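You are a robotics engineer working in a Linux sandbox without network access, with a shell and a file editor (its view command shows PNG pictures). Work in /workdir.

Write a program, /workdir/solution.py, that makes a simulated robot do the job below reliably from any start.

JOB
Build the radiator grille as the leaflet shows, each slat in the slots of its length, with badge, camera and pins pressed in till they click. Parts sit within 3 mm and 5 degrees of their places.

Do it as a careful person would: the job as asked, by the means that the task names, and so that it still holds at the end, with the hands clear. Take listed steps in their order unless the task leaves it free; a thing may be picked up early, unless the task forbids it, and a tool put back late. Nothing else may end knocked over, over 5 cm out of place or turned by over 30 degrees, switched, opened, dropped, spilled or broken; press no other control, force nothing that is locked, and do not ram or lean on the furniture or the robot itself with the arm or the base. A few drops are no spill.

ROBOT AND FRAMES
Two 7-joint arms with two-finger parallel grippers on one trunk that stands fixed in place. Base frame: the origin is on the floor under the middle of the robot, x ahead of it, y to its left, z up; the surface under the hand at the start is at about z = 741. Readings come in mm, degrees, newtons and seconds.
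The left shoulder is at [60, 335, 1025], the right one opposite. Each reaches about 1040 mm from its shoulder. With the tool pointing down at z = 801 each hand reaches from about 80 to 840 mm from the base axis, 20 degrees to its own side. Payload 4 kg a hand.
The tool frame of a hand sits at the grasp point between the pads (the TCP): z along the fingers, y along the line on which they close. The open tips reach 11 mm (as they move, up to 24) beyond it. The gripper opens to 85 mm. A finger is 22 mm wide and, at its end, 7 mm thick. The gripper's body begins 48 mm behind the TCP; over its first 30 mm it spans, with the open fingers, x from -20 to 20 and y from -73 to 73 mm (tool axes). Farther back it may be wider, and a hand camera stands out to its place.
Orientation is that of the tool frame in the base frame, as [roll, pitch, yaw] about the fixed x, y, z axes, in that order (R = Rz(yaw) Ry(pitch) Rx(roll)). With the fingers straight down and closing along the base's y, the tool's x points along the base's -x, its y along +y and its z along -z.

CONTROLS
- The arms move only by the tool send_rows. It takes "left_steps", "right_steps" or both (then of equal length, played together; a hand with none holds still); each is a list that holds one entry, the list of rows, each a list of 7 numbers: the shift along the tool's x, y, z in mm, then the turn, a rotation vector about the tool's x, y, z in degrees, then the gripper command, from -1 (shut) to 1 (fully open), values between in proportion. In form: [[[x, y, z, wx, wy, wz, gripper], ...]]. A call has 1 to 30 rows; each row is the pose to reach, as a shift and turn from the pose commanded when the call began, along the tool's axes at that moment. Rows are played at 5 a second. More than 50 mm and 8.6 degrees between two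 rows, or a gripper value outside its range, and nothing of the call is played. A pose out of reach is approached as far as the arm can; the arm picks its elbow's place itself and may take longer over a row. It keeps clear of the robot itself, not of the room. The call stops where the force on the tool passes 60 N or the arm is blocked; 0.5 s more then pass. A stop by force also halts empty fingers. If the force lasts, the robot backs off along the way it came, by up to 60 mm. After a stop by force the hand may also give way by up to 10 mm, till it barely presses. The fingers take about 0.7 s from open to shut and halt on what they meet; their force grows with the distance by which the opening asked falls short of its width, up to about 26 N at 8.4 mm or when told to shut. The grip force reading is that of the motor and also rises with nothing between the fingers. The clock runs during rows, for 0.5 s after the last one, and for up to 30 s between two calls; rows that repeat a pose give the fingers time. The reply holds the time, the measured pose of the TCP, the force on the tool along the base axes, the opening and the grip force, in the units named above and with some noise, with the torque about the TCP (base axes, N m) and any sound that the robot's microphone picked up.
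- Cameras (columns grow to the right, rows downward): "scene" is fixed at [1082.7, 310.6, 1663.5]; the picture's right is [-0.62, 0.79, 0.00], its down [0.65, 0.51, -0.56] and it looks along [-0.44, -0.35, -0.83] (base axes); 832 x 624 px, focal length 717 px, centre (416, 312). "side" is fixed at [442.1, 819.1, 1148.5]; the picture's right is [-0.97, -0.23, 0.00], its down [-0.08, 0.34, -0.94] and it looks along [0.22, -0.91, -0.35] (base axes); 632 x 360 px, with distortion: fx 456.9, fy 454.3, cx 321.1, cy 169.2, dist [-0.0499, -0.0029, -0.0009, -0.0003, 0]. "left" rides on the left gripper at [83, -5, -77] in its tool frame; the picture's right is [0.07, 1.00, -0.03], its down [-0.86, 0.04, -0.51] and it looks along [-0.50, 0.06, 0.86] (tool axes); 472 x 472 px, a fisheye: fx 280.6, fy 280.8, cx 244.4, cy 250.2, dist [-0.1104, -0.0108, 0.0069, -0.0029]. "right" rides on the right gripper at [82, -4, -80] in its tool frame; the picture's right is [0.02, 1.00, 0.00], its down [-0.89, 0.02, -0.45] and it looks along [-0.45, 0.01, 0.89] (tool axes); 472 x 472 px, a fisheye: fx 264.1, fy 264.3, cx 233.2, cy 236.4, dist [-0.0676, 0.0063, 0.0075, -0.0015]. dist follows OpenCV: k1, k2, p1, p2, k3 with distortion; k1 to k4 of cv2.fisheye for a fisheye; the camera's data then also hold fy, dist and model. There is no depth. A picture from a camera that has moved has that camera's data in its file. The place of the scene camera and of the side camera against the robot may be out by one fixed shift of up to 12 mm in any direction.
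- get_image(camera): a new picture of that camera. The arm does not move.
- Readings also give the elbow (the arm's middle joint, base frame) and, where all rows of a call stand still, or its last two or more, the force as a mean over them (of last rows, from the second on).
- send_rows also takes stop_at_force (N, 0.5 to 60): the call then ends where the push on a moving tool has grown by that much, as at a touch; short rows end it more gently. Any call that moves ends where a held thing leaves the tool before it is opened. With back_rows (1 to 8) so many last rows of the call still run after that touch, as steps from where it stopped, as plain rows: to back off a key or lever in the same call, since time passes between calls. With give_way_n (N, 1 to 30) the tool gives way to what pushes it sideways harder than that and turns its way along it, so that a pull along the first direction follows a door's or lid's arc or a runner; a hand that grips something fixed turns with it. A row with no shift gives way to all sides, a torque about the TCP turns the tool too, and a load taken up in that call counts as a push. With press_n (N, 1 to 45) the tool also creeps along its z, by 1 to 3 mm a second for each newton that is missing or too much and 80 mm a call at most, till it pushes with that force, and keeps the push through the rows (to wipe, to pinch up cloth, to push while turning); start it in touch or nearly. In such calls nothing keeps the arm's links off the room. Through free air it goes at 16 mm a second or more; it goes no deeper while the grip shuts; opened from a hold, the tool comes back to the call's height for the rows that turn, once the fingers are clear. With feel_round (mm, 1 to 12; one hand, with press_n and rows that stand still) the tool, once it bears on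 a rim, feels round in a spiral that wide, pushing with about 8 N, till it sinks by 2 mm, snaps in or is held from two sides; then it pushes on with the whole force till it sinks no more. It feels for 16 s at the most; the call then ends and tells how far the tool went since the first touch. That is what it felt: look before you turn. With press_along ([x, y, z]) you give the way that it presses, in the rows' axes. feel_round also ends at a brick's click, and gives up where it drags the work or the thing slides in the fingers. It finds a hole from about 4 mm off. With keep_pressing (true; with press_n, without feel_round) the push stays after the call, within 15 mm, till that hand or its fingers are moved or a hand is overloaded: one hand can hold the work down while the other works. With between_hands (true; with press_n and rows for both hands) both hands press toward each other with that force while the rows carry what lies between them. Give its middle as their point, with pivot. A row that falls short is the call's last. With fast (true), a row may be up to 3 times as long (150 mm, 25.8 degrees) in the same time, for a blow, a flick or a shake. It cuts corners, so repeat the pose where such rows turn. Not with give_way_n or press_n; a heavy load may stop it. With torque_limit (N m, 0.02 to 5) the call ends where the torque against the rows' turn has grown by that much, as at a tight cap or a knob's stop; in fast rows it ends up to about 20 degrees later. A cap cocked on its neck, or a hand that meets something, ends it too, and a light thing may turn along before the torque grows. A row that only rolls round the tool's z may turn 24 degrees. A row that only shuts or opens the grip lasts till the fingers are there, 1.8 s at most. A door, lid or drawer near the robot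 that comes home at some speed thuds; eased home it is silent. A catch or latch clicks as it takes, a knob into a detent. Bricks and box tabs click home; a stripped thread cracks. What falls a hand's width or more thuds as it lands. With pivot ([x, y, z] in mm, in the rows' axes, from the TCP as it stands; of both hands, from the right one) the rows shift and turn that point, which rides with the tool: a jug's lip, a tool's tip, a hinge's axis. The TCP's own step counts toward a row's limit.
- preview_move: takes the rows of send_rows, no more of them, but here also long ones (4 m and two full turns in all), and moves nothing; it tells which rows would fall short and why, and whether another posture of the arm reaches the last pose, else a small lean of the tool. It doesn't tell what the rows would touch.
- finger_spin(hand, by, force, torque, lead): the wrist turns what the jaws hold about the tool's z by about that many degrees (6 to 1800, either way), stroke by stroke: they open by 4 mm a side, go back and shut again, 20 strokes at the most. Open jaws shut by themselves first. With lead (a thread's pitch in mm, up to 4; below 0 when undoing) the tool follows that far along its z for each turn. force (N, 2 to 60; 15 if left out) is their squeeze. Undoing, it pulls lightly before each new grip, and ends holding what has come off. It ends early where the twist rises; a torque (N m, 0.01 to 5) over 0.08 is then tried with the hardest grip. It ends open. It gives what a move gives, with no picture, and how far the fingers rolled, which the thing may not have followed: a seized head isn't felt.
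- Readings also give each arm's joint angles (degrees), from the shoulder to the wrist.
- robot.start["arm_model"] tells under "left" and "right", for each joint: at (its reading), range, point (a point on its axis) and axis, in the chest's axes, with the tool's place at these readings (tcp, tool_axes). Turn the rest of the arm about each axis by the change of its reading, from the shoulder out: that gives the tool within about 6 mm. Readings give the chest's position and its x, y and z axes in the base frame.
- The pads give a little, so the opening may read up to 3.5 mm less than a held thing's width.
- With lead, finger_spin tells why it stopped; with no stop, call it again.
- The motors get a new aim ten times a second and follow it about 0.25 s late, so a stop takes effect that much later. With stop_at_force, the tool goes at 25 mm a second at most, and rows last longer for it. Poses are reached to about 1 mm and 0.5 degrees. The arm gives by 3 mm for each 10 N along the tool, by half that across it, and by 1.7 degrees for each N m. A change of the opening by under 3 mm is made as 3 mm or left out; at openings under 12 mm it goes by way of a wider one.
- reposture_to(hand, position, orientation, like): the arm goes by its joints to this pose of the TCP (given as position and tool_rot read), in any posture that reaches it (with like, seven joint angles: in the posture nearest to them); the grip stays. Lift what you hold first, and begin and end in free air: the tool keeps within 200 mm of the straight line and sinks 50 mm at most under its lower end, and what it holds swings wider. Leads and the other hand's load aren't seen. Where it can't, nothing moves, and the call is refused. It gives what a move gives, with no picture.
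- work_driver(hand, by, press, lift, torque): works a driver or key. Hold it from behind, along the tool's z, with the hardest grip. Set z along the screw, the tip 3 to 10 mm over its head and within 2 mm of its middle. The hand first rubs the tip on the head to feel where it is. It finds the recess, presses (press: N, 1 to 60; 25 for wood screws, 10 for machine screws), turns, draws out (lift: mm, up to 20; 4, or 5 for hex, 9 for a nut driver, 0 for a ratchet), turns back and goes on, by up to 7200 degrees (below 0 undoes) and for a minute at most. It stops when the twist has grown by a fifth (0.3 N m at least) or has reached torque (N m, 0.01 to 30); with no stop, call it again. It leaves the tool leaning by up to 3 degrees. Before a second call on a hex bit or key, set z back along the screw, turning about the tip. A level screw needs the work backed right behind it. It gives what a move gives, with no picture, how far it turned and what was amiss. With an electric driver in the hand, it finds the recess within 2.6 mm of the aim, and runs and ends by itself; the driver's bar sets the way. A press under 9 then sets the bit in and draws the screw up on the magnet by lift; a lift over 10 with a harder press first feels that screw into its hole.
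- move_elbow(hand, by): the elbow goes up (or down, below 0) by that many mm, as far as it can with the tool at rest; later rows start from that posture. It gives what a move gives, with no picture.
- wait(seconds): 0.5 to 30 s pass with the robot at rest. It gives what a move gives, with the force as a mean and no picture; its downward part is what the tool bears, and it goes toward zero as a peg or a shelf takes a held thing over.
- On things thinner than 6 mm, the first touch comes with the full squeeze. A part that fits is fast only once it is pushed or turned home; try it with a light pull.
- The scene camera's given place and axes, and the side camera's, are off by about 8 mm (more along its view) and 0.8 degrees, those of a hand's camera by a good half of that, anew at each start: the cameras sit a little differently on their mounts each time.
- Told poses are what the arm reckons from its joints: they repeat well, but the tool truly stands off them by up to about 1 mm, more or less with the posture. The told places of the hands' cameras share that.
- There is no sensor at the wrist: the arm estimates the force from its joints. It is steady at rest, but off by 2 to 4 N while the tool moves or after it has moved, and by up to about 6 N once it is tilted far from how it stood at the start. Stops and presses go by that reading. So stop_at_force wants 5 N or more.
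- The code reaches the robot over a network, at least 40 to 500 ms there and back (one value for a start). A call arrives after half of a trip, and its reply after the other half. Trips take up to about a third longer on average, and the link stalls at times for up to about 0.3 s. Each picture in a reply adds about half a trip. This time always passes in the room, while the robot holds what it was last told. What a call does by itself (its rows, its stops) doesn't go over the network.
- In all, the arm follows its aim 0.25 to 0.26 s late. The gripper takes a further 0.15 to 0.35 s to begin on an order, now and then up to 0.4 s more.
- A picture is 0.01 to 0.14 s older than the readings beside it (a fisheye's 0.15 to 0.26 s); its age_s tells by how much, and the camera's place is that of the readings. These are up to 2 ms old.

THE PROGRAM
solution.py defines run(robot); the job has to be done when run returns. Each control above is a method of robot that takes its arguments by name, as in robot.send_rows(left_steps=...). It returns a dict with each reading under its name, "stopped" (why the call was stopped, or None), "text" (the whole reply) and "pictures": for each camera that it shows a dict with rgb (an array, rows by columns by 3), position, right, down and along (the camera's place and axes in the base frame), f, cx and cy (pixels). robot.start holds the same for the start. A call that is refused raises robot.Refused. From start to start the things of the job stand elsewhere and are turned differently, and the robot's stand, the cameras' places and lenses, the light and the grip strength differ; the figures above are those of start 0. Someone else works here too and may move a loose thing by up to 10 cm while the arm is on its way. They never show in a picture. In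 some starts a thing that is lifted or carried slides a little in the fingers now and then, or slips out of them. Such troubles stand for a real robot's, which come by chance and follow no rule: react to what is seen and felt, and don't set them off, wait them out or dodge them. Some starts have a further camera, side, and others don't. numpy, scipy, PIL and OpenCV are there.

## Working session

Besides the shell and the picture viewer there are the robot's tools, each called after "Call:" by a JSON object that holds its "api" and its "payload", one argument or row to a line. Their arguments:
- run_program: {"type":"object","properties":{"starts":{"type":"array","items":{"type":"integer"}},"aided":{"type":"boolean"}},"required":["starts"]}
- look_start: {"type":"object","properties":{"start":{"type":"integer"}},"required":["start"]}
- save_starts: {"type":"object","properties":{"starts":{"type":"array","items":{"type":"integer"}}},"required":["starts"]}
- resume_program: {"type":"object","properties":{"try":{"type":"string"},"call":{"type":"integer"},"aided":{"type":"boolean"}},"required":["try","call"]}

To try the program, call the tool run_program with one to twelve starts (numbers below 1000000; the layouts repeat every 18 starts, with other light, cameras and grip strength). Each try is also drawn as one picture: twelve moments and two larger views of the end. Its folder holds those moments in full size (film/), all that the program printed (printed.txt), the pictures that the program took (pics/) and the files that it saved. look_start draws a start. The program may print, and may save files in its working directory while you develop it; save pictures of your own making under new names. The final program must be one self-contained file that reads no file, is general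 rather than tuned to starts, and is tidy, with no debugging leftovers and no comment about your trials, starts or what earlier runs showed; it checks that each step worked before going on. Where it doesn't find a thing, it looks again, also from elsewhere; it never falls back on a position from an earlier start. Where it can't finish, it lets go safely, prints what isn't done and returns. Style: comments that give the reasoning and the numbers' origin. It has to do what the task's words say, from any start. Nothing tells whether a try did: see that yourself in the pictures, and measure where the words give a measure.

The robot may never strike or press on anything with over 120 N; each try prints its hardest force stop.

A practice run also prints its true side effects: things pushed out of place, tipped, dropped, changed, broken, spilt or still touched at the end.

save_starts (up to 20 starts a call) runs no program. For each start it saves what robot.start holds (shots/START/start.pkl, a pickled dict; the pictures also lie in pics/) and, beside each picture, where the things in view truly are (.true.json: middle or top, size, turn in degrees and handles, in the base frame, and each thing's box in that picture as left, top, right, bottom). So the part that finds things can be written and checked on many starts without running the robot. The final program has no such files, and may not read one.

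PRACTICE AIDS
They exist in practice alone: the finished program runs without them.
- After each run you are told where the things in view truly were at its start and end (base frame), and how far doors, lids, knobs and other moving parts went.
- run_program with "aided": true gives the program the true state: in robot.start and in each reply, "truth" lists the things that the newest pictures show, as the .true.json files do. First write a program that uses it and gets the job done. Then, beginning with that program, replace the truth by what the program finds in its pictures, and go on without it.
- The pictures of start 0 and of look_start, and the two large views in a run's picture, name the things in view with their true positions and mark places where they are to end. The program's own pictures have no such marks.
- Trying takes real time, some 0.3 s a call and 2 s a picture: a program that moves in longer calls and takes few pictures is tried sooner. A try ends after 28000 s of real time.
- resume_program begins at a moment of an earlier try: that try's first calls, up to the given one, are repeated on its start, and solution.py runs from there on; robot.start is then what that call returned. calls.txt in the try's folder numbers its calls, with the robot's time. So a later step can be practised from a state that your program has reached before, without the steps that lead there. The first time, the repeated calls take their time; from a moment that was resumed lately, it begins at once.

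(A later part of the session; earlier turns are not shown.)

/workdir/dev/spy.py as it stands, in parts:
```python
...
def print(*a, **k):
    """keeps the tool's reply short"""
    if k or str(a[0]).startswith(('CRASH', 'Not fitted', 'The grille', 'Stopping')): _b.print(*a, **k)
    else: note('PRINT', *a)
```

```bash
cd /workdir && cp solution.py /tmp/solution_039.py; ls runs/039_start304/ runs/039_start304/film; ls runs/039_start304/pics/*.png | sed 's/.*\///' | tr '\n' ' '; head -c 600 runs/039_start304/calls.txt; cat dev/mont.py
```

```text
runs/039_start304/:
calls.txt
film
film.png
pics
printed.txt
solution.py

runs/039_start304/film:
00_0s.png
01_36s.png
02_60s.png
03_99s.png
04_200s.png
05_282s.png
06_353s.png
07_504s.png
08_699s.png
09_910s.png
10_1009s.png
11_1156s.png
000_left.png 000_right.png 000_scene.png 000_side.png 011_left.png 013_left.png 016_left.png 019_left.png 021_left.png 024_left.png 026_left.png 029_left.png 031_left.png 034_left.png 037_left.png 039_left.png 042_left.png 046_right.png 048_right.png 051_right.png 053_right.png 056_right.png 058_right.png 061_right.png 063_right.png 066_right.png 068_right.png 071_right.png 073_right.png 076_right.png 080_left.png 082_left.png 085_left.png 087_left.png 091_right.png 093_right.png 096_right.png 098_right.png 102_left.png 104_left.png 111_left.png 120_left.png 122_left.png 124_left.png 131_left.png 139_left.png 143_right.png 145_right.png 152_right.png 159_right.png 163_left.png 165_left.png 172_left.png 180_left.png 183_right.png 185_right.png 192_right.png 217_right.png 220_right.png 222_right.png 224_right.png 231_right.png 238_right.png 242_left.png 244_left.png 250_left.png 258_left.png 260_left.png 262_left.png 270_left.png 277_left.png 279_left.png 281_left.png 288_left.png 295_left.png 300_right.png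 302_right.png 308_right.png 316_right.png 318_right.png 320_right.png 326_right.png 334_right.png 336_right.png 338_right.png 344_right.png 352_right.png 356_left.png 358_right.png 372_left.png 374_right.png 377_right.png 379_right.png 385_right.png 399_right.png 401_right.png 407_right.png 421_right.png 423_right.png 429_right.png 443_right.png 445_right.png 453_right.png 466_right.png 468_right.png 474_right.png 489_left.png 491_left.png 497_left.png 516_left.png 518_left.png 524_left.png 1 4.1 s send_rows
2 7.9 s send_rows
3 11.2 s reposture_to
4 14.9 s send_rows
5 17.1 s send_rows
6 20.0 s reposture_to
7 21.8 s send_rows
8 22.0 s get_image
9 25.0 s send_rows
10 25.3 s get_image
11 27.7 s send_rows
12 28.0 s get_image
13 30.3 s send_rows
14 30.6 s get_image
15 33.1 s send_rows
16 33.4 s get_image
17 35.7 s send_rows
18 36.0 s get_image
19 38.6 s send_rows
20 38.9 s get_image
21 41.4 s send_rows
22 41.7 s get_image
23 44.8 s send_rows
24 45.1 s get_image
25 48.2 s send_rows
26 48.5 s get_image
27 53.7 s send_rows
28 53.9 s get_image
29 57.0 s send_rows
30 57.3 s get_image
31 60import sys
from PIL import Image, ImageDraw
def mont(files,out,cols=3,scale=1.0,crop=None):
    ims=[Image.open(f).convert('RGB') if isinstance(f,str) else Image.fromarray(f) for f in files]
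    if crop: ims=[i.crop(crop) for i in ims]
    ims=[i.resize((int(i.width*scale),int(i.height*scale)),Image.LANCZOS) for i in ims]
    w=max(i.width for i in ims);h=max(i.height for i in ims)
    W=Image.new('RGB',(w*min(cols,len(ims)),h*((len(ims)+cols-1)//cols)))
    for k,i in enumerate(ims):
        if isinstance(files[k],str): ImageDraw.Draw(i).text((2,2),files[k].split('/')[-1],fill=(255,255,0))
        W.paste(i,((k%cols)*w,(k//cols)*h))
    W.save(out)
if __name__=='__main__':
    mont(sys.argv[4:],sys.argv[1],int(sys.argv[2]),float(sys.argv[3]))
```

Call:
{"api": "run_program", "payload": {
  "starts": [309,310,311,312,313,314,315,316,317]
}}

```text
start 309: the program ran to its end; ended at 1035 s after 492 calls; force stops 0; side effects: none; picture: runs/040_start309/film.png
truly, at the start (base frame, mm): longest slat middle [550.0, -322.0, 746.0], turned 101.0 degrees; longest slat middle [479.0, -291.0, 746.0], turned -70.0 degrees; long slat middle [554.0, -404.0, 746.0], turned -103.0 degrees; long slat middle [796.0, 330.0, 746.0], turned -86.0 degrees; medium slat middle [808.0, -534.0, 746.0], turned -123.0 degrees; medium slat middle [457.0, -387.0, 746.0], turned -66.0 degrees; short slat middle [647.0, 245.0, 746.0], turned -108.0 degrees; short slat middle [633.0, 157.0, 746.0], turned 118.0 degrees; shortest slat middle [815.0, 259.0, 746.0], turned -80.0 degrees; shortest slat middle [578.0, 218.0, 746.0], turned -72.0 degrees; centre bar middle [634.0, 338.0, 743.0], turned -80.0 degrees; grille surround middle [550.0, -70.0, 740.0], turned -88.0 degrees; ring badge middle [738.0, 236.0, 749.0], turned -93.0 degrees; front camera middle [736.0, 180.0, 751.0], turned -93.0 degrees; push pin middle [712.0, -336.0, 753.0], turned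 -93.0 degrees; push pin middle [710.0, -368.0, 753.0], turned -93.0 degrees
truly, at the end (base frame, mm): longest slat middle [699.0, -122.0, 760.0], turned 87.0 degrees; longest slat middle [703.0, -41.0, 760.0], turned -93.0 degrees; long slat middle [707.0, -16.0, 760.0], turned -93.0 degrees; long slat middle [702.0, -148.0, 760.0], turned -93.0 degrees; medium slat middle [704.0, -172.0, 760.0], turned -93.0 degrees; medium slat middle [713.0, 8.0, 760.0], turned -93.0 degrees; short slat middle [719.0, 33.0, 760.0], turned -93.0 degrees; short slat middle [708.0, -198.0, 760.0], turned 87.0 degrees; shortest slat middle [713.0, -223.0, 760.0], turned -93.0 degrees; shortest slat middle [725.0, 58.0, 760.0], turned -93.0 degrees; centre bar middle [698.0, -81.0, 758.0], turned -93.0 degrees; grille surround middle [698.0, -82.0, 764.0], turned -93.0 degrees; ring badge middle [712.0, -82.0, 767.0], turned -93.0 degrees; front camera middle [673.0, -80.0, 768.0], turned -93.0 degrees; push pin middle [755.0, -84.0, 766.0], turned -92.0 degrees; push pin middle [662.0, 1.0, 766.0], turned -92.0 degrees
The grille is built.

start 310: the program ran to its end; ended at 1031 s after 496 calls; force stops 0; side effects: none; picture: runs/040_start310/film.png
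truly, at the start (base frame, mm): longest slat middle [492.0, -463.0, 759.0], turned -107.0 degrees; longest slat middle [562.0, 160.0, 759.0], turned 102.0 degrees; long slat middle [543.0, -313.0, 759.0], turned -94.0 degrees; long slat middle [589.0, -355.0, 759.0], turned -107.0 degrees; medium slat middle [854.0, 205.0, 759.0], turned 54.0 degrees; medium slat middle [597.0, -452.0, 759.0], turned 61.0 degrees; short slat middle [713.0, 324.0, 759.0], turned 69.0 degrees; short slat middle [808.0, -488.0, 759.0], turned 106.0 degrees; shortest slat middle [509.0, 241.0, 759.0], turned 84.0 degrees; shortest slat middle [606.0, 208.0, 759.0], turned -104.0 degrees; centre bar middle [552.0, 336.0, 757.0], turned -123.0 degrees; grille surround middle [508.0, -82.0, 752.0], turned -83.0 degrees; ring badge middle [727.0, 232.0, 763.0], turned -92.0 degrees; front camera middle [725.0, 168.0, 765.0], turned -92.0 degrees; push pin middle [707.0, -334.0, 768.0], turned -92.0 degrees; push pin middle [706.0, -371.0, 768.0], turned -92.0 degrees
truly, at the end (base frame, mm): longest slat middle [691.0, -136.0, 776.0], turned -92.0 degrees; longest slat middle [695.0, -43.0, 776.0], turned 88.0 degrees; long slat middle [699.0, -14.0, 776.0], turned -92.0 degrees; long slat middle [694.0, -166.0, 776.0], turned -92.0 degrees; medium slat middle [705.0, 15.0, 776.0], turned 88.0 degrees; medium slat middle [697.0, -194.0, 776.0], turned 88.0 degrees; short slat middle [711.0, 44.0, 776.0], turned 88.0 degrees; short slat middle [702.0, -224.0, 776.0], turned 88.0 degrees; shortest slat middle [707.0, -253.0, 776.0], turned 88.0 degrees; shortest slat middle [719.0, 73.0, 776.0], turned -92.0 degrees; centre bar middle [688.0, -89.0, 774.0], turned -92.0 degrees; grille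 surround middle [689.0, -90.0, 780.0], turned -92.0 degrees; ring badge middle [705.0, -90.0, 784.0], turned -92.0 degrees; front camera middle [659.0, -88.0, 786.0], turned -92.0 degrees; push pin middle [755.0, -92.0, 782.0], turned -92.0 degrees; push pin middle [647.0, 6.0, 782.0], turned -92.0 degrees
The grille is built.

start 311: the program ran to its end; ended at 1045 s after 495 calls; force stops 1, the hardest at 60 N; side effects: none; picture: runs/040_start311/film.png
truly, at the start (base frame, mm): longest slat middle [500.0, -357.0, 759.0], turned -70.0 degrees; longest slat middle [584.0, -296.0, 759.0], turned -99.0 degrees; long slat middle [684.0, 364.0, 759.0], turned 121.0 degrees; long slat middle [518.0, 300.0, 759.0], turned 73.0 degrees; medium slat middle [629.0, -370.0, 759.0], turned -110.0 degrees; medium slat middle [600.0, 441.0, 759.0], turned -106.0 degrees; short slat middle [588.0, 196.0, 759.0], turned -77.0 degrees; short slat middle [612.0, -251.0, 759.0], turned -96.0 degrees; shortest slat middle [523.0, 228.0, 759.0], turned -110.0 degrees; shortest slat middle [515.0, -261.0, 759.0], turned -88.0 degrees; centre bar middle [529.0, 365.0, 756.0], turned -86.0 degrees; grille surround middle [531.0, -20.0, 752.0], turned -94.0 degrees; ring badge middle [703.0, 307.0, 762.0], turned -87.0 degrees; front camera middle [705.0, 251.0, 764.0], turned -87.0 degrees; push pin middle [731.0, -264.0, 766.0], turned -87.0 degrees; push pin middle [732.0, -297.0, 766.0], turned -87.0 degrees
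truly, at the end (base frame, mm): longest slat middle [698.0, -54.0, 773.0], turned -87.0 degrees; longest slat middle [694.0, 27.0, 773.0], turned -87.0 degrees; long slat middle [702.0, -79.0, 773.0], turned 93.0 degrees; long slat middle [696.0, 53.0, 773.0], turned 93.0 degrees; medium slat middle [708.0, -103.0, 773.0], turned -87.0 degrees; medium slat middle [698.0, 78.0, 773.0], turned -87.0 degrees; short slat middle [702.0, 104.0, 773.0], turned -87.0 degrees; short slat middle [713.0, -128.0, 773.0], turned -87.0 degrees; shortest slat middle [707.0, 129.0, 773.0], turned -87.0 degrees; shortest slat middle [721.0, -153.0, 773.0], turned -87.0 degrees; centre bar middle [692.0, -13.0, 771.0], turned -87.0 degrees; grille surround middle [693.0, -13.0, 777.0], turned -87.0 degrees; ring badge middle [707.0, -12.0, 780.0], turned -87.0 degrees; front camera middle [667.0, -14.0, 782.0], turned -87.0 degrees; push pin middle [750.0, -10.0, 779.0], turned -87.0 degrees; push pin middle [649.0, 66.0, 779.0], turned -87.0 degrees
The grille is built.

start 312: the program ran to its end; ended at 1096 s after 486 calls; force stops 0; side effects: none; picture: runs/040_start312/film.png
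truly, at the start (base frame, mm): longest slat middle [648.0, 175.0, 760.0], turned 70.0 degrees; longest slat middle [504.0, -375.0, 760.0], turned 82.0 degrees; long slat middle [592.0, 108.0, 760.0], turned 75.0 degrees; long slat middle [428.0, -481.0, 760.0], turned -82.0 degrees; medium slat middle [854.0, 307.0, 760.0], turned -101.0 degrees; medium slat middle [593.0, -601.0, 760.0], turned 110.0 degrees; short slat middle [584.0, 241.0, 760.0], turned -92.0 degrees; short slat middle [861.0, 200.0, 760.0], turned 75.0 degrees; shortest slat middle [558.0, -500.0, 760.0], turned -132.0 degrees; shortest slat middle [549.0, -427.0, 760.0], turned 80.0 degrees; centre bar middle [625.0, 302.0, 757.0], turned -76.0 degrees; grille surround middle [517.0, -124.0, 753.0], turned -94.0 degrees; ring badge middle [741.0, 190.0, 763.0], turned -96.0 degrees; front camera middle [734.0, 128.0, 766.0], turned -96.0 degrees; push pin middle [678.0, -374.0, 769.0], turned -96.0 degrees; push pin middle [674.0, -410.0, 769.0], turned -96.0 degrees
truly, at the end (base frame, mm): longest slat middle [687.0, -82.0, 777.0], turned 84.0 degrees; longest slat middle [677.0, -173.0, 777.0], turned 84.0 degrees; long slat middle [694.0, -55.0, 777.0], turned 84.0 degrees; long slat middle [678.0, -201.0, 777.0], turned -96.0 degrees; medium slat middle [701.0, -28.0, 777.0], turned -96.0 degrees; medium slat middle [679.0, -230.0, 777.0], turned 84.0 degrees; short slat middle [710.0, 0.0, 777.0], turned -96.0 degrees; short slat middle [681.0, -258.0, 777.0], turned 84.0 degrees; shortest slat middle [684.0, -287.0, 777.0], turned -97.0 degrees; shortest slat middle [720.0, 28.0, 777.0], turned 84.0 degrees; centre bar middle [678.0, -127.0, 774.0], turned -96.0 degrees; grille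 surround middle [679.0, -127.0, 780.0], turned -96.0 degrees; ring badge middle [695.0, -129.0, 783.0], turned -96.0 degrees; front camera middle [650.0, -124.0, 786.0], turned -96.0 degrees; push pin middle [743.0, -134.0, 782.0], turned -96.0 degrees; push pin middle [645.0, -32.0, 782.0], turned -95.0 degrees
The grille is built.

start 313: the program ran to its end; ended at 1025 s after 494 calls; force stops 0; side effects: none; picture: runs/040_start313/film.png
truly, at the start (base frame, mm): longest slat middle [844.0, -507.0, 749.0], turned -73.0 degrees; longest slat middle [624.0, -447.0, 749.0], turned -48.0 degrees; long slat middle [739.0, 422.0, 749.0], turned 74.0 degrees; long slat middle [808.0, 250.0, 749.0], turned 61.0 degrees; medium slat middle [574.0, 153.0, 749.0], turned 116.0 degrees; medium slat middle [502.0, -329.0, 749.0], turned -89.0 degrees; short slat middle [575.0, 221.0, 749.0], turned 63.0 degrees; short slat middle [507.0, 179.0, 749.0], turned -110.0 degrees; shortest slat middle [635.0, -304.0, 749.0], turned -104.0 degrees; shortest slat middle [643.0, -337.0, 749.0], turned -105.0 degrees; centre bar middle [510.0, 368.0, 746.0], turned -103.0 degrees; grille surround middle [564.0, -65.0, 743.0], turned -91.0 degrees; ring badge middle [737.0, 258.0, 752.0], turned -92.0 degrees; front camera middle [735.0, 202.0, 754.0], turned -92.0 degrees; push pin middle [721.0, -314.0, 757.0], turned -92.0 degrees; push pin middle [720.0, -346.0, 757.0], turned -92.0 degrees
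truly, at the end (base frame, mm): longest slat middle [704.0, -102.0, 764.0], turned -92.0 degrees; longest slat middle [706.0, -20.0, 764.0], turned -92.0 degrees; long slat middle [707.0, -126.0, 764.0], turned 88.0 degrees; long slat middle [710.0, 6.0, 764.0], turned 89.0 degrees; medium slat middle [715.0, 30.0, 764.0], turned 88.0 degrees; medium slat middle [710.0, -152.0, 764.0], turned -92.0 degrees; short slat middle [714.0, -177.0, 764.0], turned 88.0 degrees; short slat middle [720.0, 55.0, 764.0], turned -91.0 degrees; shortest slat middle [727.0, 80.0, 764.0], turned -92.0 degrees; shortest slat middle [719.0, -202.0, 764.0], turned -92.0 degrees; centre bar middle [702.0, -60.0, 761.0], turned -92.0 degrees; grille surround middle [703.0, -60.0, 767.0], turned -92.0 degrees; ring badge middle [716.0, -60.0, 770.0], turned -92.0 degrees; front camera middle [676.0, -59.0, 772.0], turned -92.0 degrees; push pin middle [760.0, -62.0, 769.0], turned -91.0 degrees; push pin middle [665.0, 22.0, 769.0], turned -92.0 degrees
The grille is built.

start 314: the program ran to its end; ended at 1080 s after 516 calls; force stops 0; side effects: none; picture: runs/040_start314/film.png
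truly, at the start (base frame, mm): longest slat middle [647.0, -296.0, 747.0], turned -79.0 degrees; longest slat middle [648.0, -256.0, 747.0], turned -75.0 degrees; long slat middle [634.0, 494.0, 747.0], turned 118.0 degrees; long slat middle [544.0, 229.0, 747.0], turned 114.0 degrees; medium slat middle [701.0, -449.0, 747.0], turned -63.0 degrees; medium slat middle [462.0, 255.0, 747.0], turned -104.0 degrees; short slat middle [592.0, 288.0, 747.0], turned -56.0 degrees; short slat middle [696.0, 387.0, 747.0], turned -88.0 degrees; shortest slat middle [529.0, -414.0, 747.0], turned -66.0 degrees; shortest slat middle [547.0, -290.0, 747.0], turned -77.0 degrees; centre bar middle [537.0, 428.0, 744.0], turned -82.0 degrees; grille surround middle [501.0, -35.0, 740.0], turned -88.0 degrees; ring badge middle [696.0, 331.0, 750.0], turned -86.0 degrees; front camera middle [701.0, 269.0, 752.0], turned -86.0 degrees; push pin middle [740.0, -235.0, 755.0], turned -86.0 degrees; push pin middle [743.0, -271.0, 755.0], turned -86.0 degrees
truly, at the end (base frame, mm): longest slat middle [702.0, -37.0, 763.0], turned -86.0 degrees; longest slat middle [695.0, 53.0, 763.0], turned -85.0 degrees; long slat middle [707.0, -64.0, 763.0], turned 94.0 degrees; long slat middle [696.0, 82.0, 763.0], turned 94.0 degrees; medium slat middle [714.0, -92.0, 763.0], turned -86.0 degrees; medium slat middle [698.0, 110.0, 763.0], turned -86.0 degrees; short slat middle [701.0, 138.0, 763.0], turned -85.0 degrees; short slat middle [722.0, -119.0, 763.0], turned -86.0 degrees; shortest slat middle [730.0, -146.0, 763.0], turned -86.0 degrees; shortest slat middle [706.0, 166.0, 763.0], turned -86.0 degrees; centre bar middle [694.0, 8.0, 761.0], turned -86.0 degrees;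 grille surround middle [695.0, 8.0, 767.0], turned -86.0 degrees; ring badge middle [710.0, 10.0, 770.0], turned -86.0 degrees; front camera middle [666.0, 6.0, 772.0], turned -85.0 degrees; push pin middle [758.0, 13.0, 770.0], turned -85.0 degrees; push pin middle [644.0, 94.0, 769.0], turned -85.0 degrees
The grille is built.

start 315: the program ran to its end; ended at 1051 s after 491 calls; force stops 0; side effects: none; picture: runs/040_start315/film.png
truly, at the start (base frame, mm): longest slat middle [600.0, 306.0, 751.0], turned -64.0 degrees; longest slat middle [666.0, -227.0, 751.0], turned -82.0 degrees; long slat middle [757.0, 460.0, 751.0], turned 106.0 degrees; long slat middle [441.0, 265.0, 751.0], turned 116.0 degrees; medium slat middle [624.0, -508.0, 751.0], turned -71.0 degrees; medium slat middle [593.0, -276.0, 751.0], turned 120.0 degrees; short slat middle [496.0, -348.0, 751.0], turned 89.0 degrees; short slat middle [563.0, -430.0, 751.0], turned -75.0 degrees; shortest slat middle [568.0, 243.0, 751.0], turned 96.0 degrees; shortest slat middle [785.0, 266.0, 751.0], turned 123.0 degrees; centre bar middle [467.0, 396.0, 749.0], turned -82.0 degrees; grille surround middle [503.0, 5.0, 745.0], turned -71.0 degrees; ring badge middle [688.0, 307.0, 755.0], turned -87.0 degrees; front camera middle [691.0, 251.0, 756.0], turned -87.0 degrees; push pin middle [719.0, -264.0, 759.0], turned -87.0 degrees; push pin middle [721.0, -297.0, 759.0], turned -87.0 degrees
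truly, at the end (base frame, mm): longest slat middle [686.0, -54.0, 766.0], turned -87.0 degrees; longest slat middle [681.0, 27.0, 766.0], turned -87.0 degrees; long slat middle [689.0, -79.0, 766.0], turned 93.0 degrees; long slat middle [683.0, 53.0, 766.0], turned 93.0 degrees; medium slat middle [696.0, -104.0, 766.0], turned -87.0 degrees; medium slat middle [686.0, 78.0, 766.0], turned 93.0 degrees; short slat middle [689.0, 104.0, 766.0], turned 93.0 degrees; short slat middle [701.0, -129.0, 766.0], turned -87.0 degrees; shortest slat middle [693.0, 130.0, 766.0], turned 93.0 degrees; shortest slat middle [709.0, -154.0, 766.0], turned 93.0 degrees; centre bar middle [679.0, -13.0, 764.0], turned -87.0 degrees; grille surround middle [680.0, -14.0, 769.0], turned -87.0 degrees; ring badge middle [694.0, -12.0, 772.0], turned -87.0 degrees; front camera middle [654.0, -14.0, 774.0], turned -87.0 degrees; push pin middle [737.0, -10.0, 771.0], turned -87.0 degrees; push pin middle [636.0, 66.0, 772.0], turned -87.0 degrees
centre bar: it slipped out of the fingers.
The grille is built.

start 316: the program ran to its end; ended at 1051 s after 497 calls; force stops 0; side effects: none; picture: runs/040_start316/film.png
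truly, at the start (base frame, mm): longest slat middle [707.0, -534.0, 752.0], turned -103.0 degrees; longest slat middle [605.0, 235.0, 752.0], turned 95.0 degrees; long slat middle [653.0, 133.0, 752.0], turned -117.0 degrees; long slat middle [587.0, -489.0, 752.0], turned -78.0 degrees; medium slat middle [830.0, 198.0, 752.0], turned -69.0 degrees; medium slat middle [533.0, -370.0, 752.0], turned -103.0 degrees; short slat middle [648.0, -360.0, 752.0], turned -57.0 degrees; short slat middle [621.0, -448.0, 752.0], turned -97.0 degrees; shortest slat middle [702.0, 366.0, 752.0], turned -100.0 degrees; shortest slat middle [571.0, 187.0, 752.0], turned 123.0 degrees; centre bar middle [565.0, 307.0, 750.0], turned -67.0 degrees; grille surround middle [567.0, -149.0, 746.0], turned -79.0 degrees; ring badge middle [710.0, 240.0, 756.0], turned -85.0 degrees; front camera middle [715.0, 184.0, 758.0], turned -85.0 degrees; push pin middle [757.0, -330.0, 760.0], turned -85.0 degrees; push pin middle [760.0, -363.0, 760.0], turned -85.0 degrees
truly, at the end (base frame, mm): longest slat middle [717.0, -120.0, 767.0], turned -85.0 degrees; longest slat middle [710.0, -40.0, 767.0], turned 95.0 degrees; long slat middle [712.0, -15.0, 767.0], turned -85.0 degrees; long slat middle [722.0, -145.0, 767.0], turned -85.0 degrees; medium slat middle [714.0, 11.0, 767.0], turned -85.0 degrees; medium slat middle [729.0, -170.0, 767.0], turned -85.0 degrees; short slat middle [717.0, 36.0, 767.0], turned -85.0 degrees; short slat middle [735.0, -195.0, 767.0], turned -85.0 degrees; shortest slat middle [744.0, -219.0, 767.0], turned -85.0 degrees; shortest slat middle [720.0, 62.0, 767.0], turned 95.0 degrees; centre bar middle [710.0, -80.0, 765.0], turned -85.0 degrees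; grille surround middle [711.0, -80.0, 771.0], turned -85.0 degrees; ring badge middle [725.0, -79.0, 773.0], turned -86.0 degrees; front camera middle [685.0, -82.0, 775.0], turned -85.0 degrees; push pin middle [768.0, -76.0, 773.0], turned -85.0 degrees; push pin middle [665.0, -3.0, 773.0], turned -85.0 degrees
shortest slat: no hand reaches both the part and its seat; trying again.
shortest slat: no hand reaches both the part and its seat; trying again.
The grille is built.

start 317: the program ran to its end; ended at 943 s after 459 calls; force stops 0; side effects: none; picture: runs/040_start317/film.png
truly, at the start (base frame, mm): longest slat middle [570.0, 173.0, 762.0], turned -97.0 degrees; longest slat middle [543.0, -370.0, 762.0], turned -91.0 degrees; long slat middle [569.0, 217.0, 762.0], turned -109.0 degrees; long slat middle [772.0, 371.0, 762.0], turned -72.0 degrees; medium slat middle [779.0, -519.0, 762.0], turned -108.0 degrees; medium slat middle [728.0, 325.0, 762.0], turned -71.0 degrees; short slat middle [564.0, -452.0, 762.0], turned 121.0 degrees; short slat middle [522.0, -414.0, 762.0], turned -107.0 degrees; shortest slat middle [530.0, -317.0, 762.0], turned 86.0 degrees; shortest slat middle [851.0, 267.0, 762.0], turned -64.0 degrees; centre bar middle [605.0, 357.0, 759.0], turned -105.0 degrees; grille surround middle [521.0, -76.0, 755.0], turned -96.0 degrees; ring badge middle [729.0, 241.0, 766.0], turned -92.0 degrees; front camera middle [727.0, 177.0, 768.0], turned -92.0 degrees; push pin middle [705.0, -324.0, 771.0], turned -92.0 degrees; push pin middle [703.0, -362.0, 771.0], turned -92.0 degrees
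truly, at the end (base frame, mm): longest slat middle [695.0, -33.0, 779.0], turned -93.0 degrees; longest slat middle [690.0, -127.0, 779.0], turned -93.0 degrees; long slat middle [699.0, -4.0, 779.0], turned -93.0 degrees; long slat middle [692.0, -157.0, 779.0], turned -93.0 degrees; medium slat middle [696.0, -185.0, 779.0], turned -93.0 degrees; medium slat middle [705.0, 24.0, 779.0], turned -93.0 degrees; short slat middle [700.0, -214.0, 779.0], turned 87.0 degrees; short slat middle [712.0, 53.0, 779.0], turned -92.0 degrees; shortest slat middle [705.0, -244.0, 779.0], turned 88.0 degrees; shortest slat middle [719.0, 82.0, 779.0], turned -92.0 degrees; centre bar middle [689.0, -80.0, 776.0], turned -93.0 degrees; grille surround middle [688.0, -80.0, 783.0], turned -93.0 degrees; ring badge middle [706.0, -81.0, 786.0], turned -92.0 degrees; front camera middle [660.0, -79.0, 788.0], turned -95.0 degrees; push pin middle [755.0, -83.0, 785.0], turned -92.0 degrees; push pin middle [647.0, 15.0, 785.0], turned -93.0 degrees
The grille is built.
```

```bash
cd /workdir; python - <<'EOF'
import glob, numpy as np, cv2
from PIL import Image
for tag,pat in (('a','runs/039*'),('b','runs/040*')):
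    ims=[]
    for d in sorted(glob.glob(pat)):
        f=sorted(glob.glob(d+'/pics/*.png'))[-3]
        im=np.array(Image.open(f).convert('RGB'))[70:330]
        im=cv2.resize((255*(im/255.)**.7).astype(np.uint8),None,fx=1.35,fy=1.35,interpolation=cv2.INTER_CUBIC)
        cv2.putText(im,d[-3:],(4,20),0,.7,(255,255,0),2); ims.append(im)
    Image.fromarray(np.vstack([np.hstack(ims[i:i+3]) for i in range(0,9,3)])).save(f'v/{tag}.png')
ims=[]
for d in sorted(glob.glob('runs/039*')+glob.glob('runs/040*')):
    im=np.array(Image.open(sorted(glob.glob(d+'/film/*.png'))[-1]).convert('RGB')); 
    h,w=im.shape[:2]; im=im[int(.2*h):int(.8*h),int(.35*w):int(.85*w)]
    im=cv2.resize(im,(330,300),interpolation=cv2.INTER_AREA); cv2.putText(im,d[-3:],(4,20),0,.7,(255,255,0),2); ims.append(im)
print(h,w)
Image.fromarray(np.vstack([np.hstack(ims[i:i+6]) for i in range(0,18,6)])).save('v/c.png')
EOF
```

```text
400 640
```

View /workdir/v/a.png

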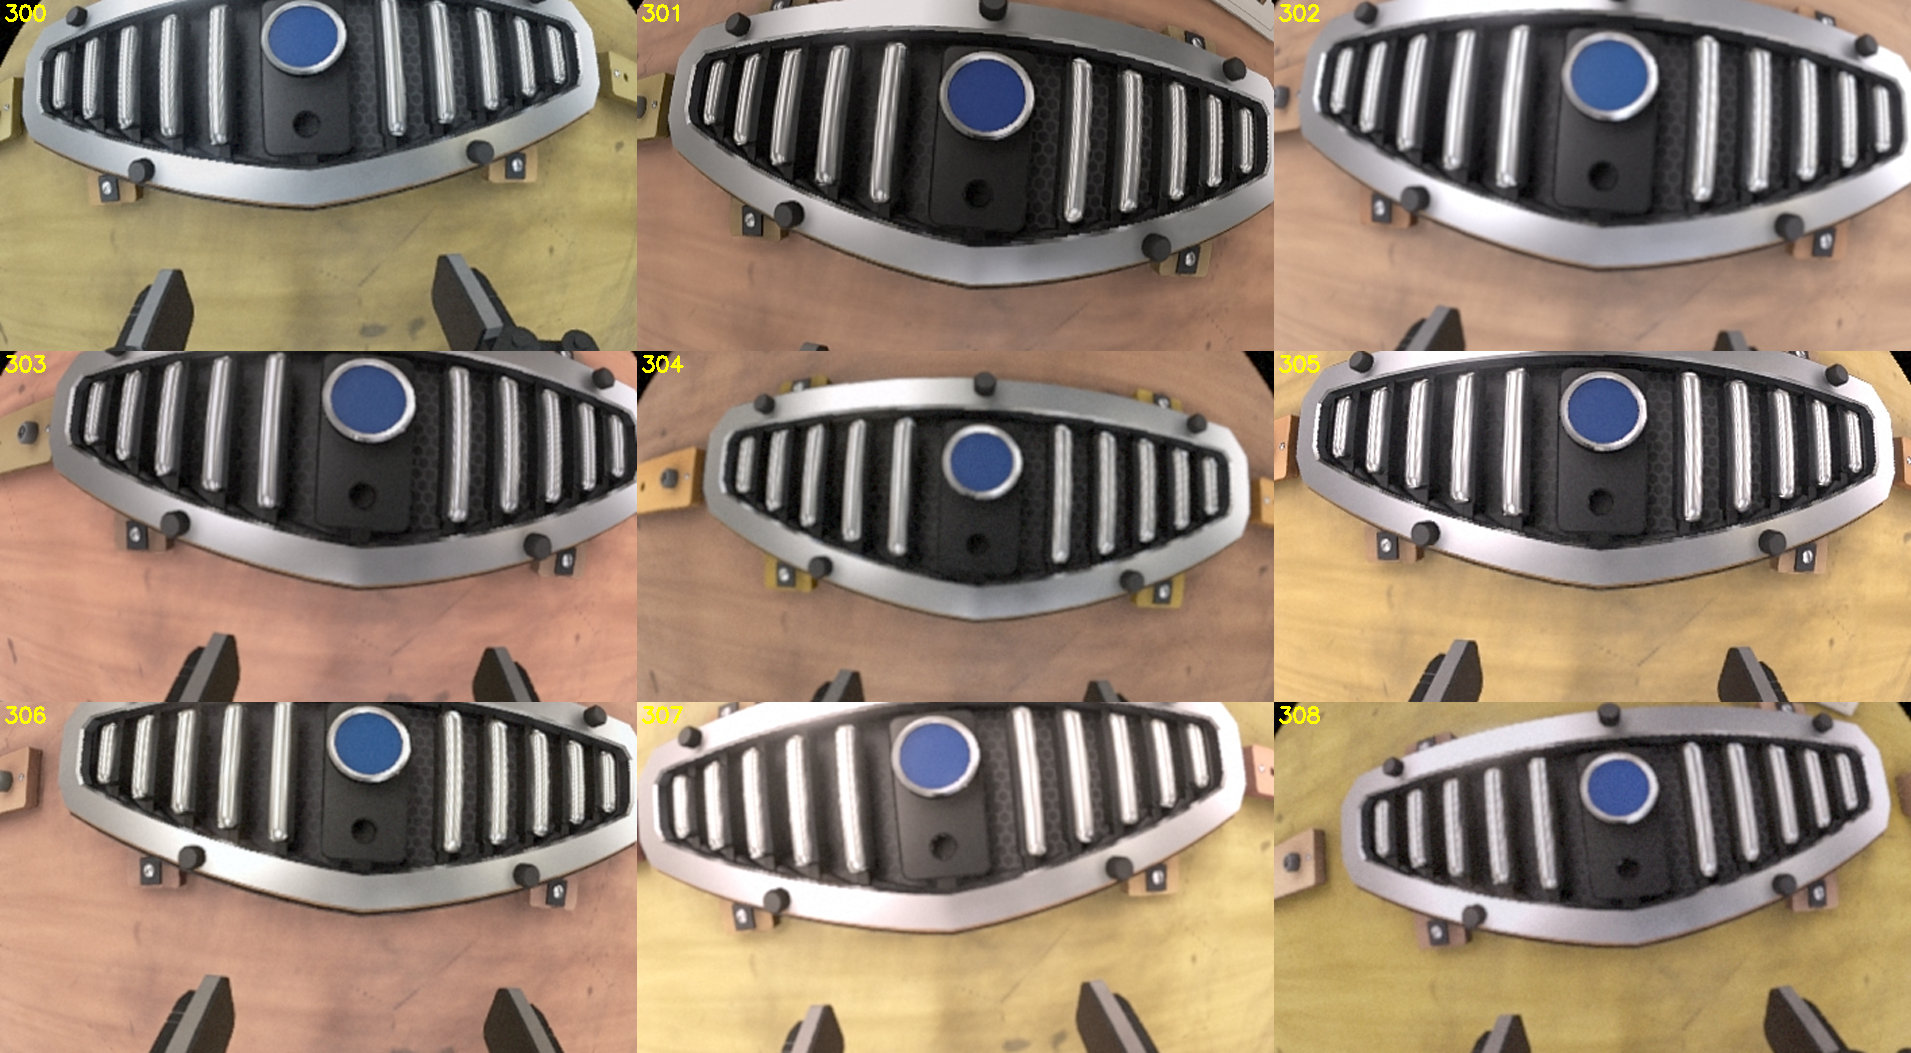

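View /workdir/v/b.png

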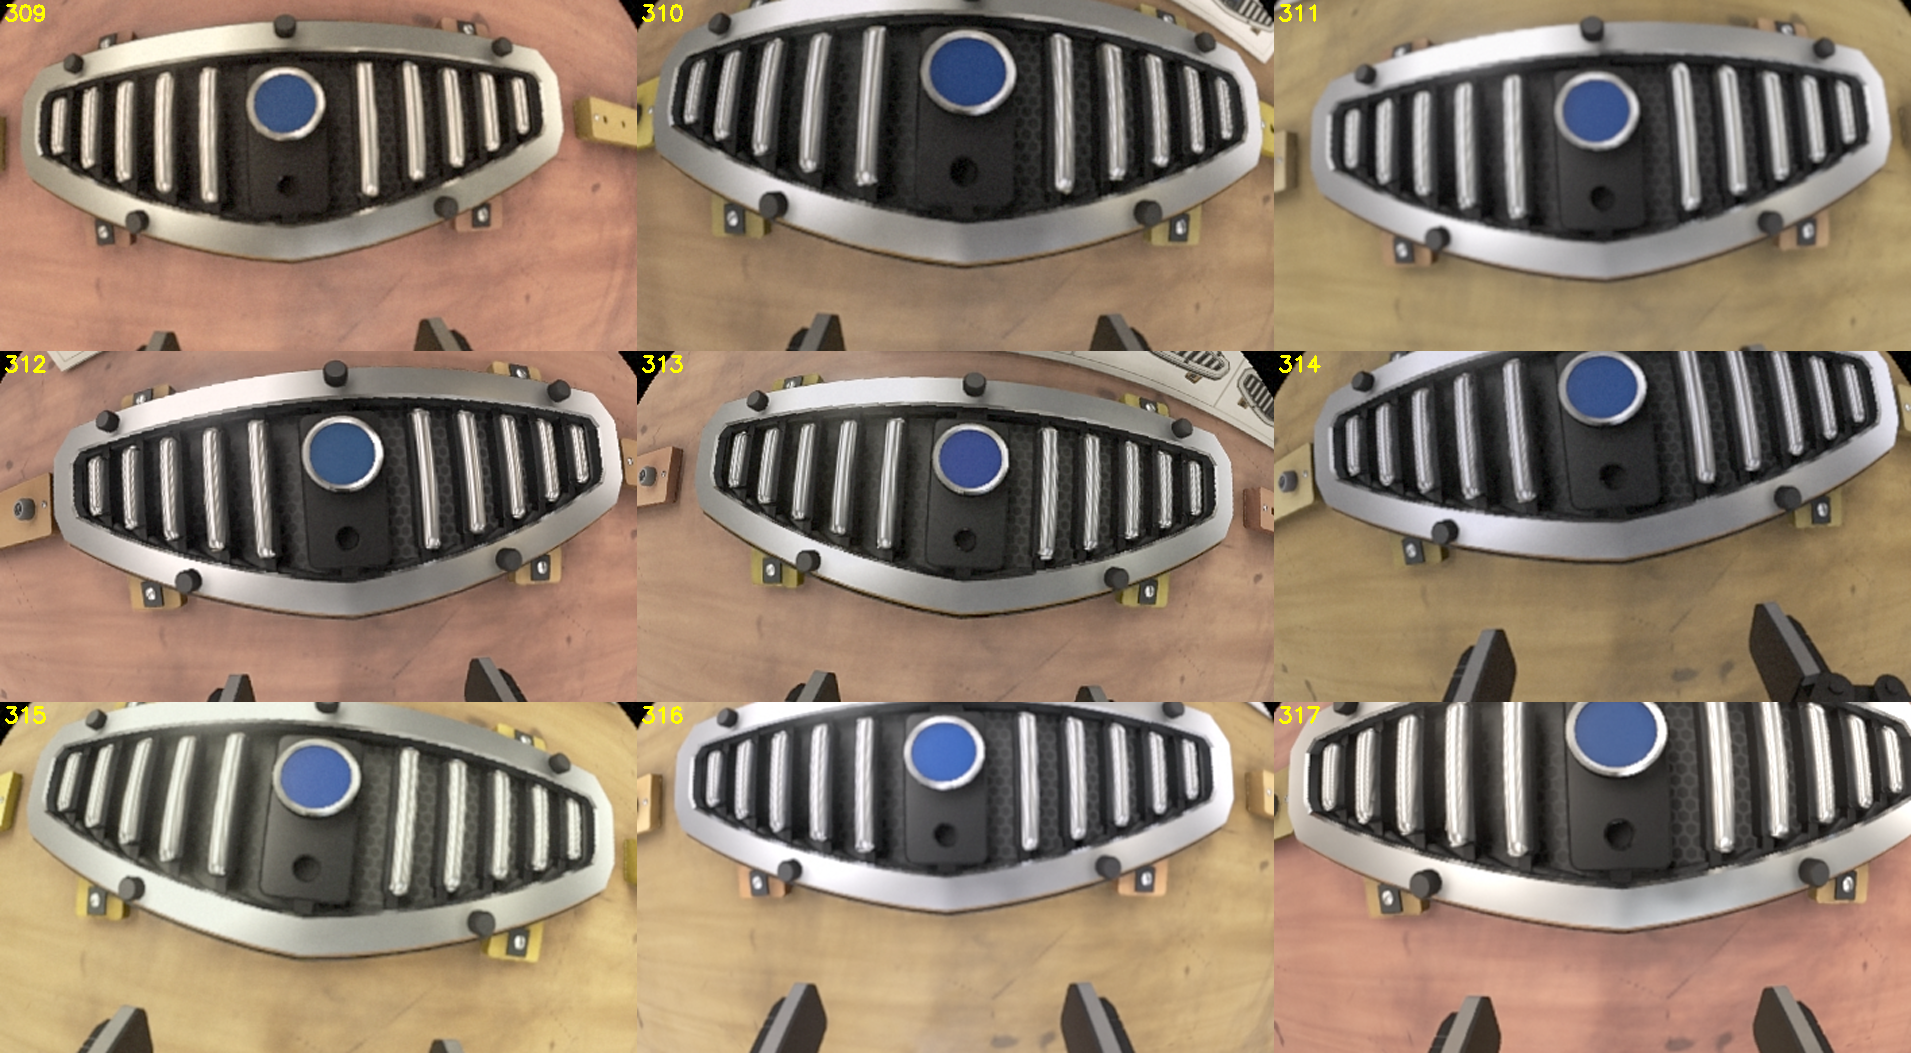

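View /workdir/v/c.png

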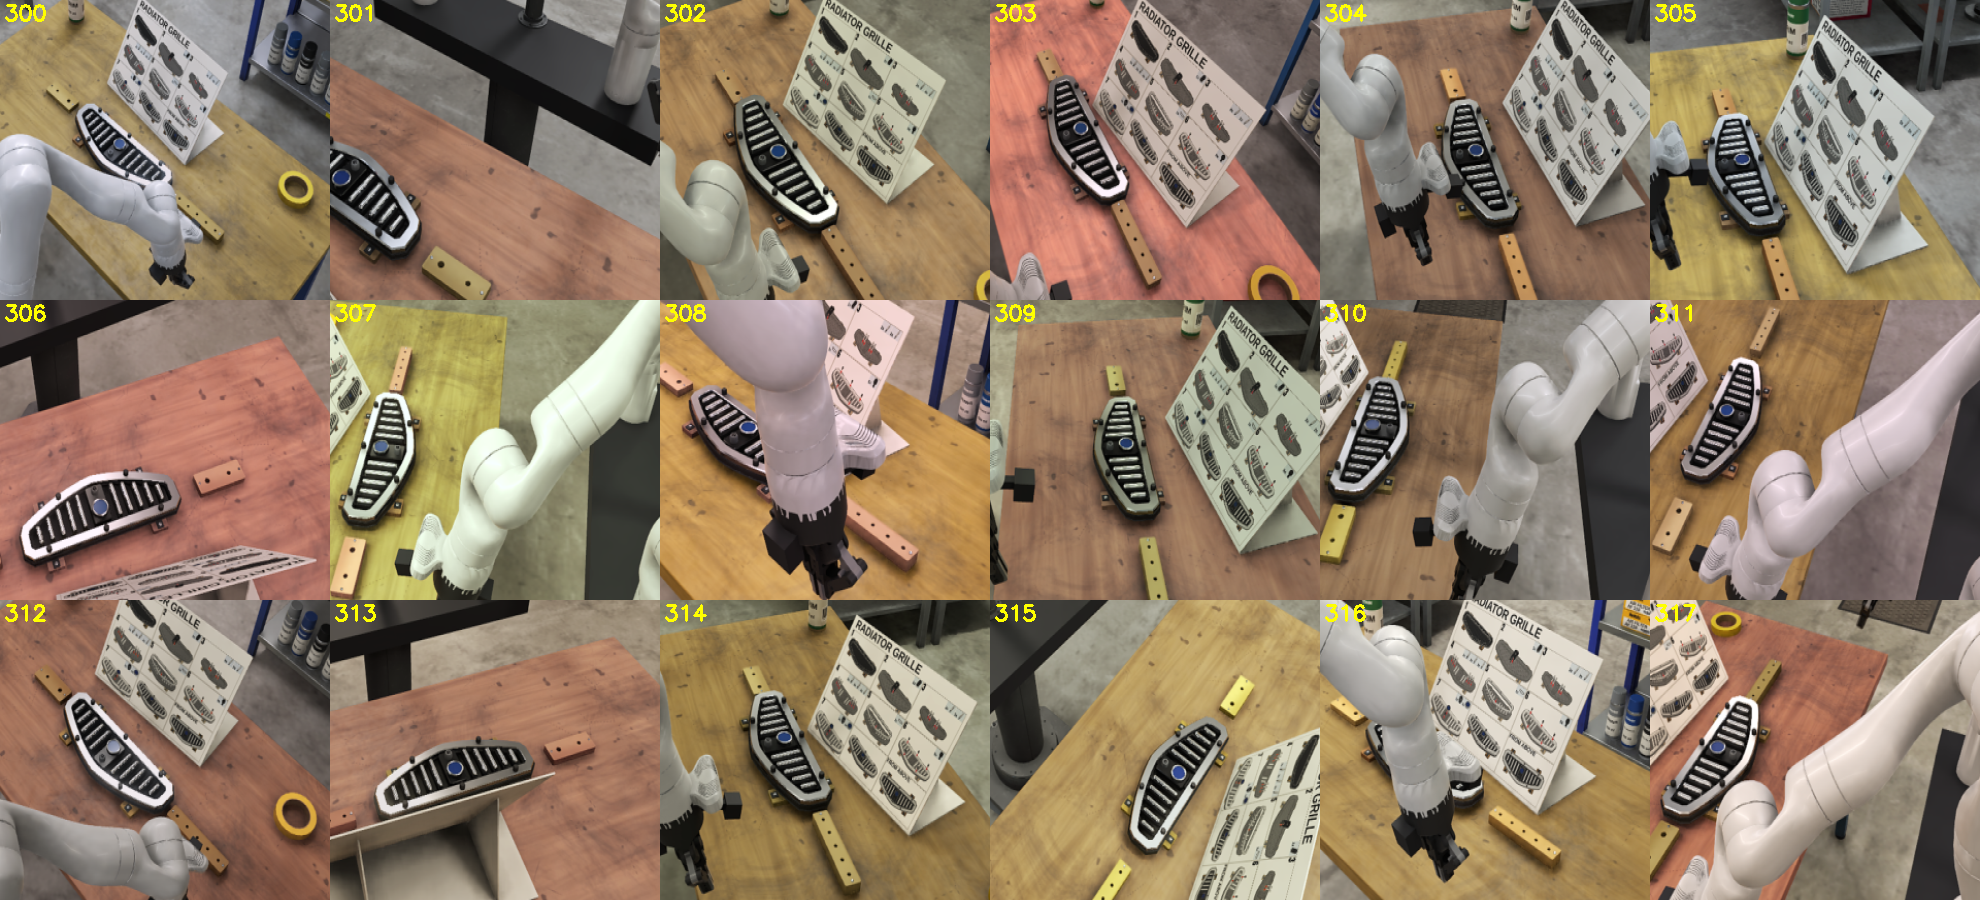

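```bash
cd /workdir && python - <<'EOF'
import glob, numpy as np, cv2
from PIL import Image
ims=[]
for s in (300,303,306,307,314,317):
    d=glob.glob(f'runs/0*_start{s}')[0]
    f=sorted(glob.glob(d+'/pics/*.png'))[-3]
    im=np.array(Image.open(f).convert('RGB'))[10:260]
    im=cv2.resize((255*(im/255.)**.7).astype(np.uint8),None,fx=1.35,fy=1.35,interpolation=cv2.INTER_CUBIC)
    cv2.putText(im,d[-3:],(4,20),0,.7,(255,255,0),2); ims.append(im)
Image.fromarray(np.vstack([np.hstack(ims[i:i+3]) for i in range(0,6,3)])).save('v/a.png')
EOF
cmp solution.py runs/040_start317/solution.py && cmp solution.py runs/039_start300/solution.py && echo same; grep -n "note(\|open(\|truth\|pickle\|start [0-9]" solution.py
```

```text
same
```

View /workdir/v/a.png

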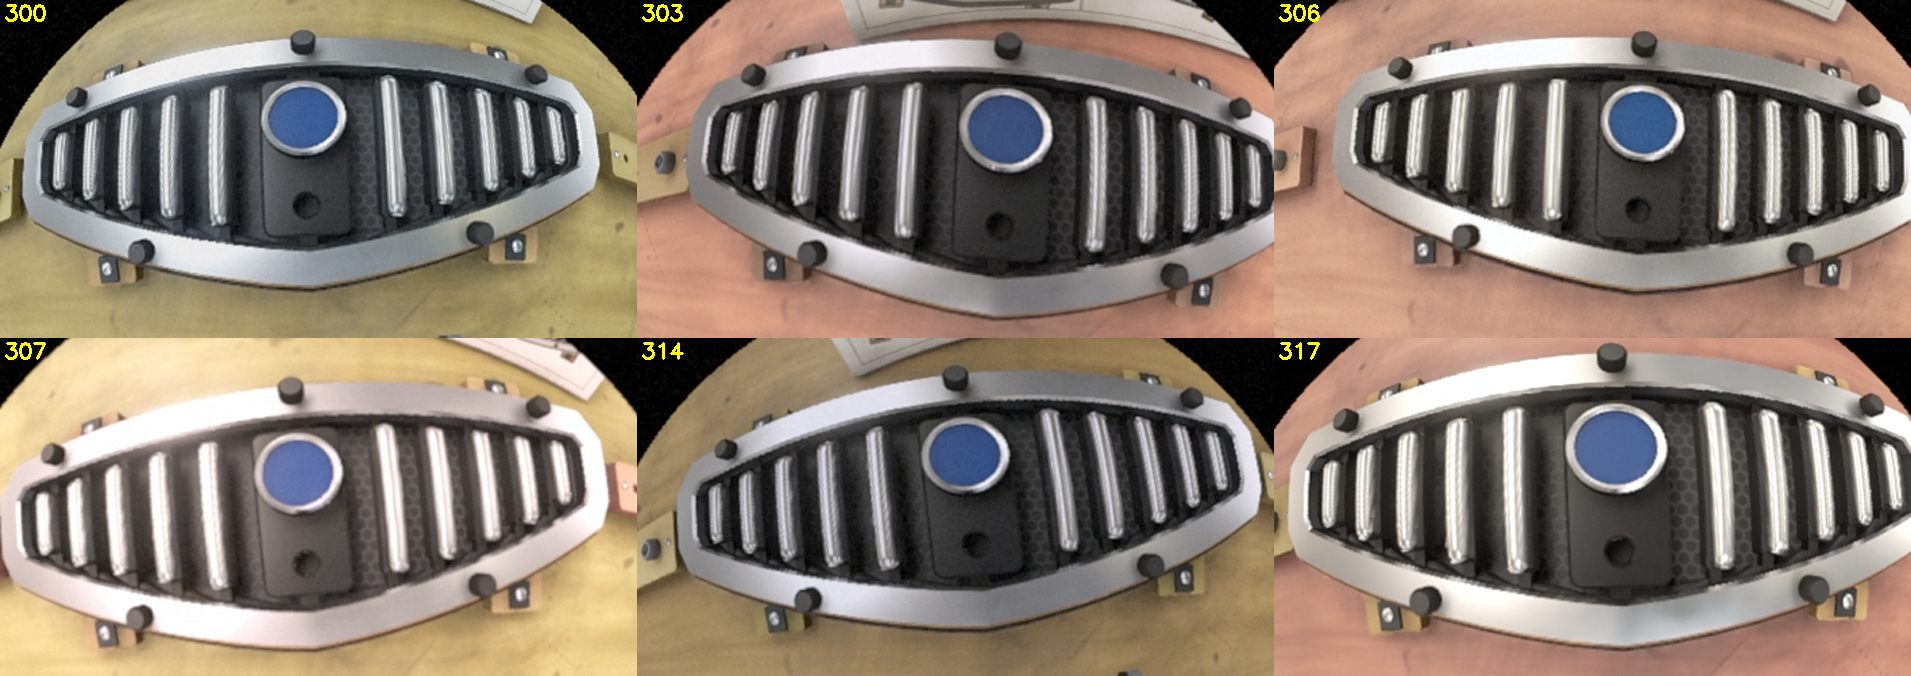

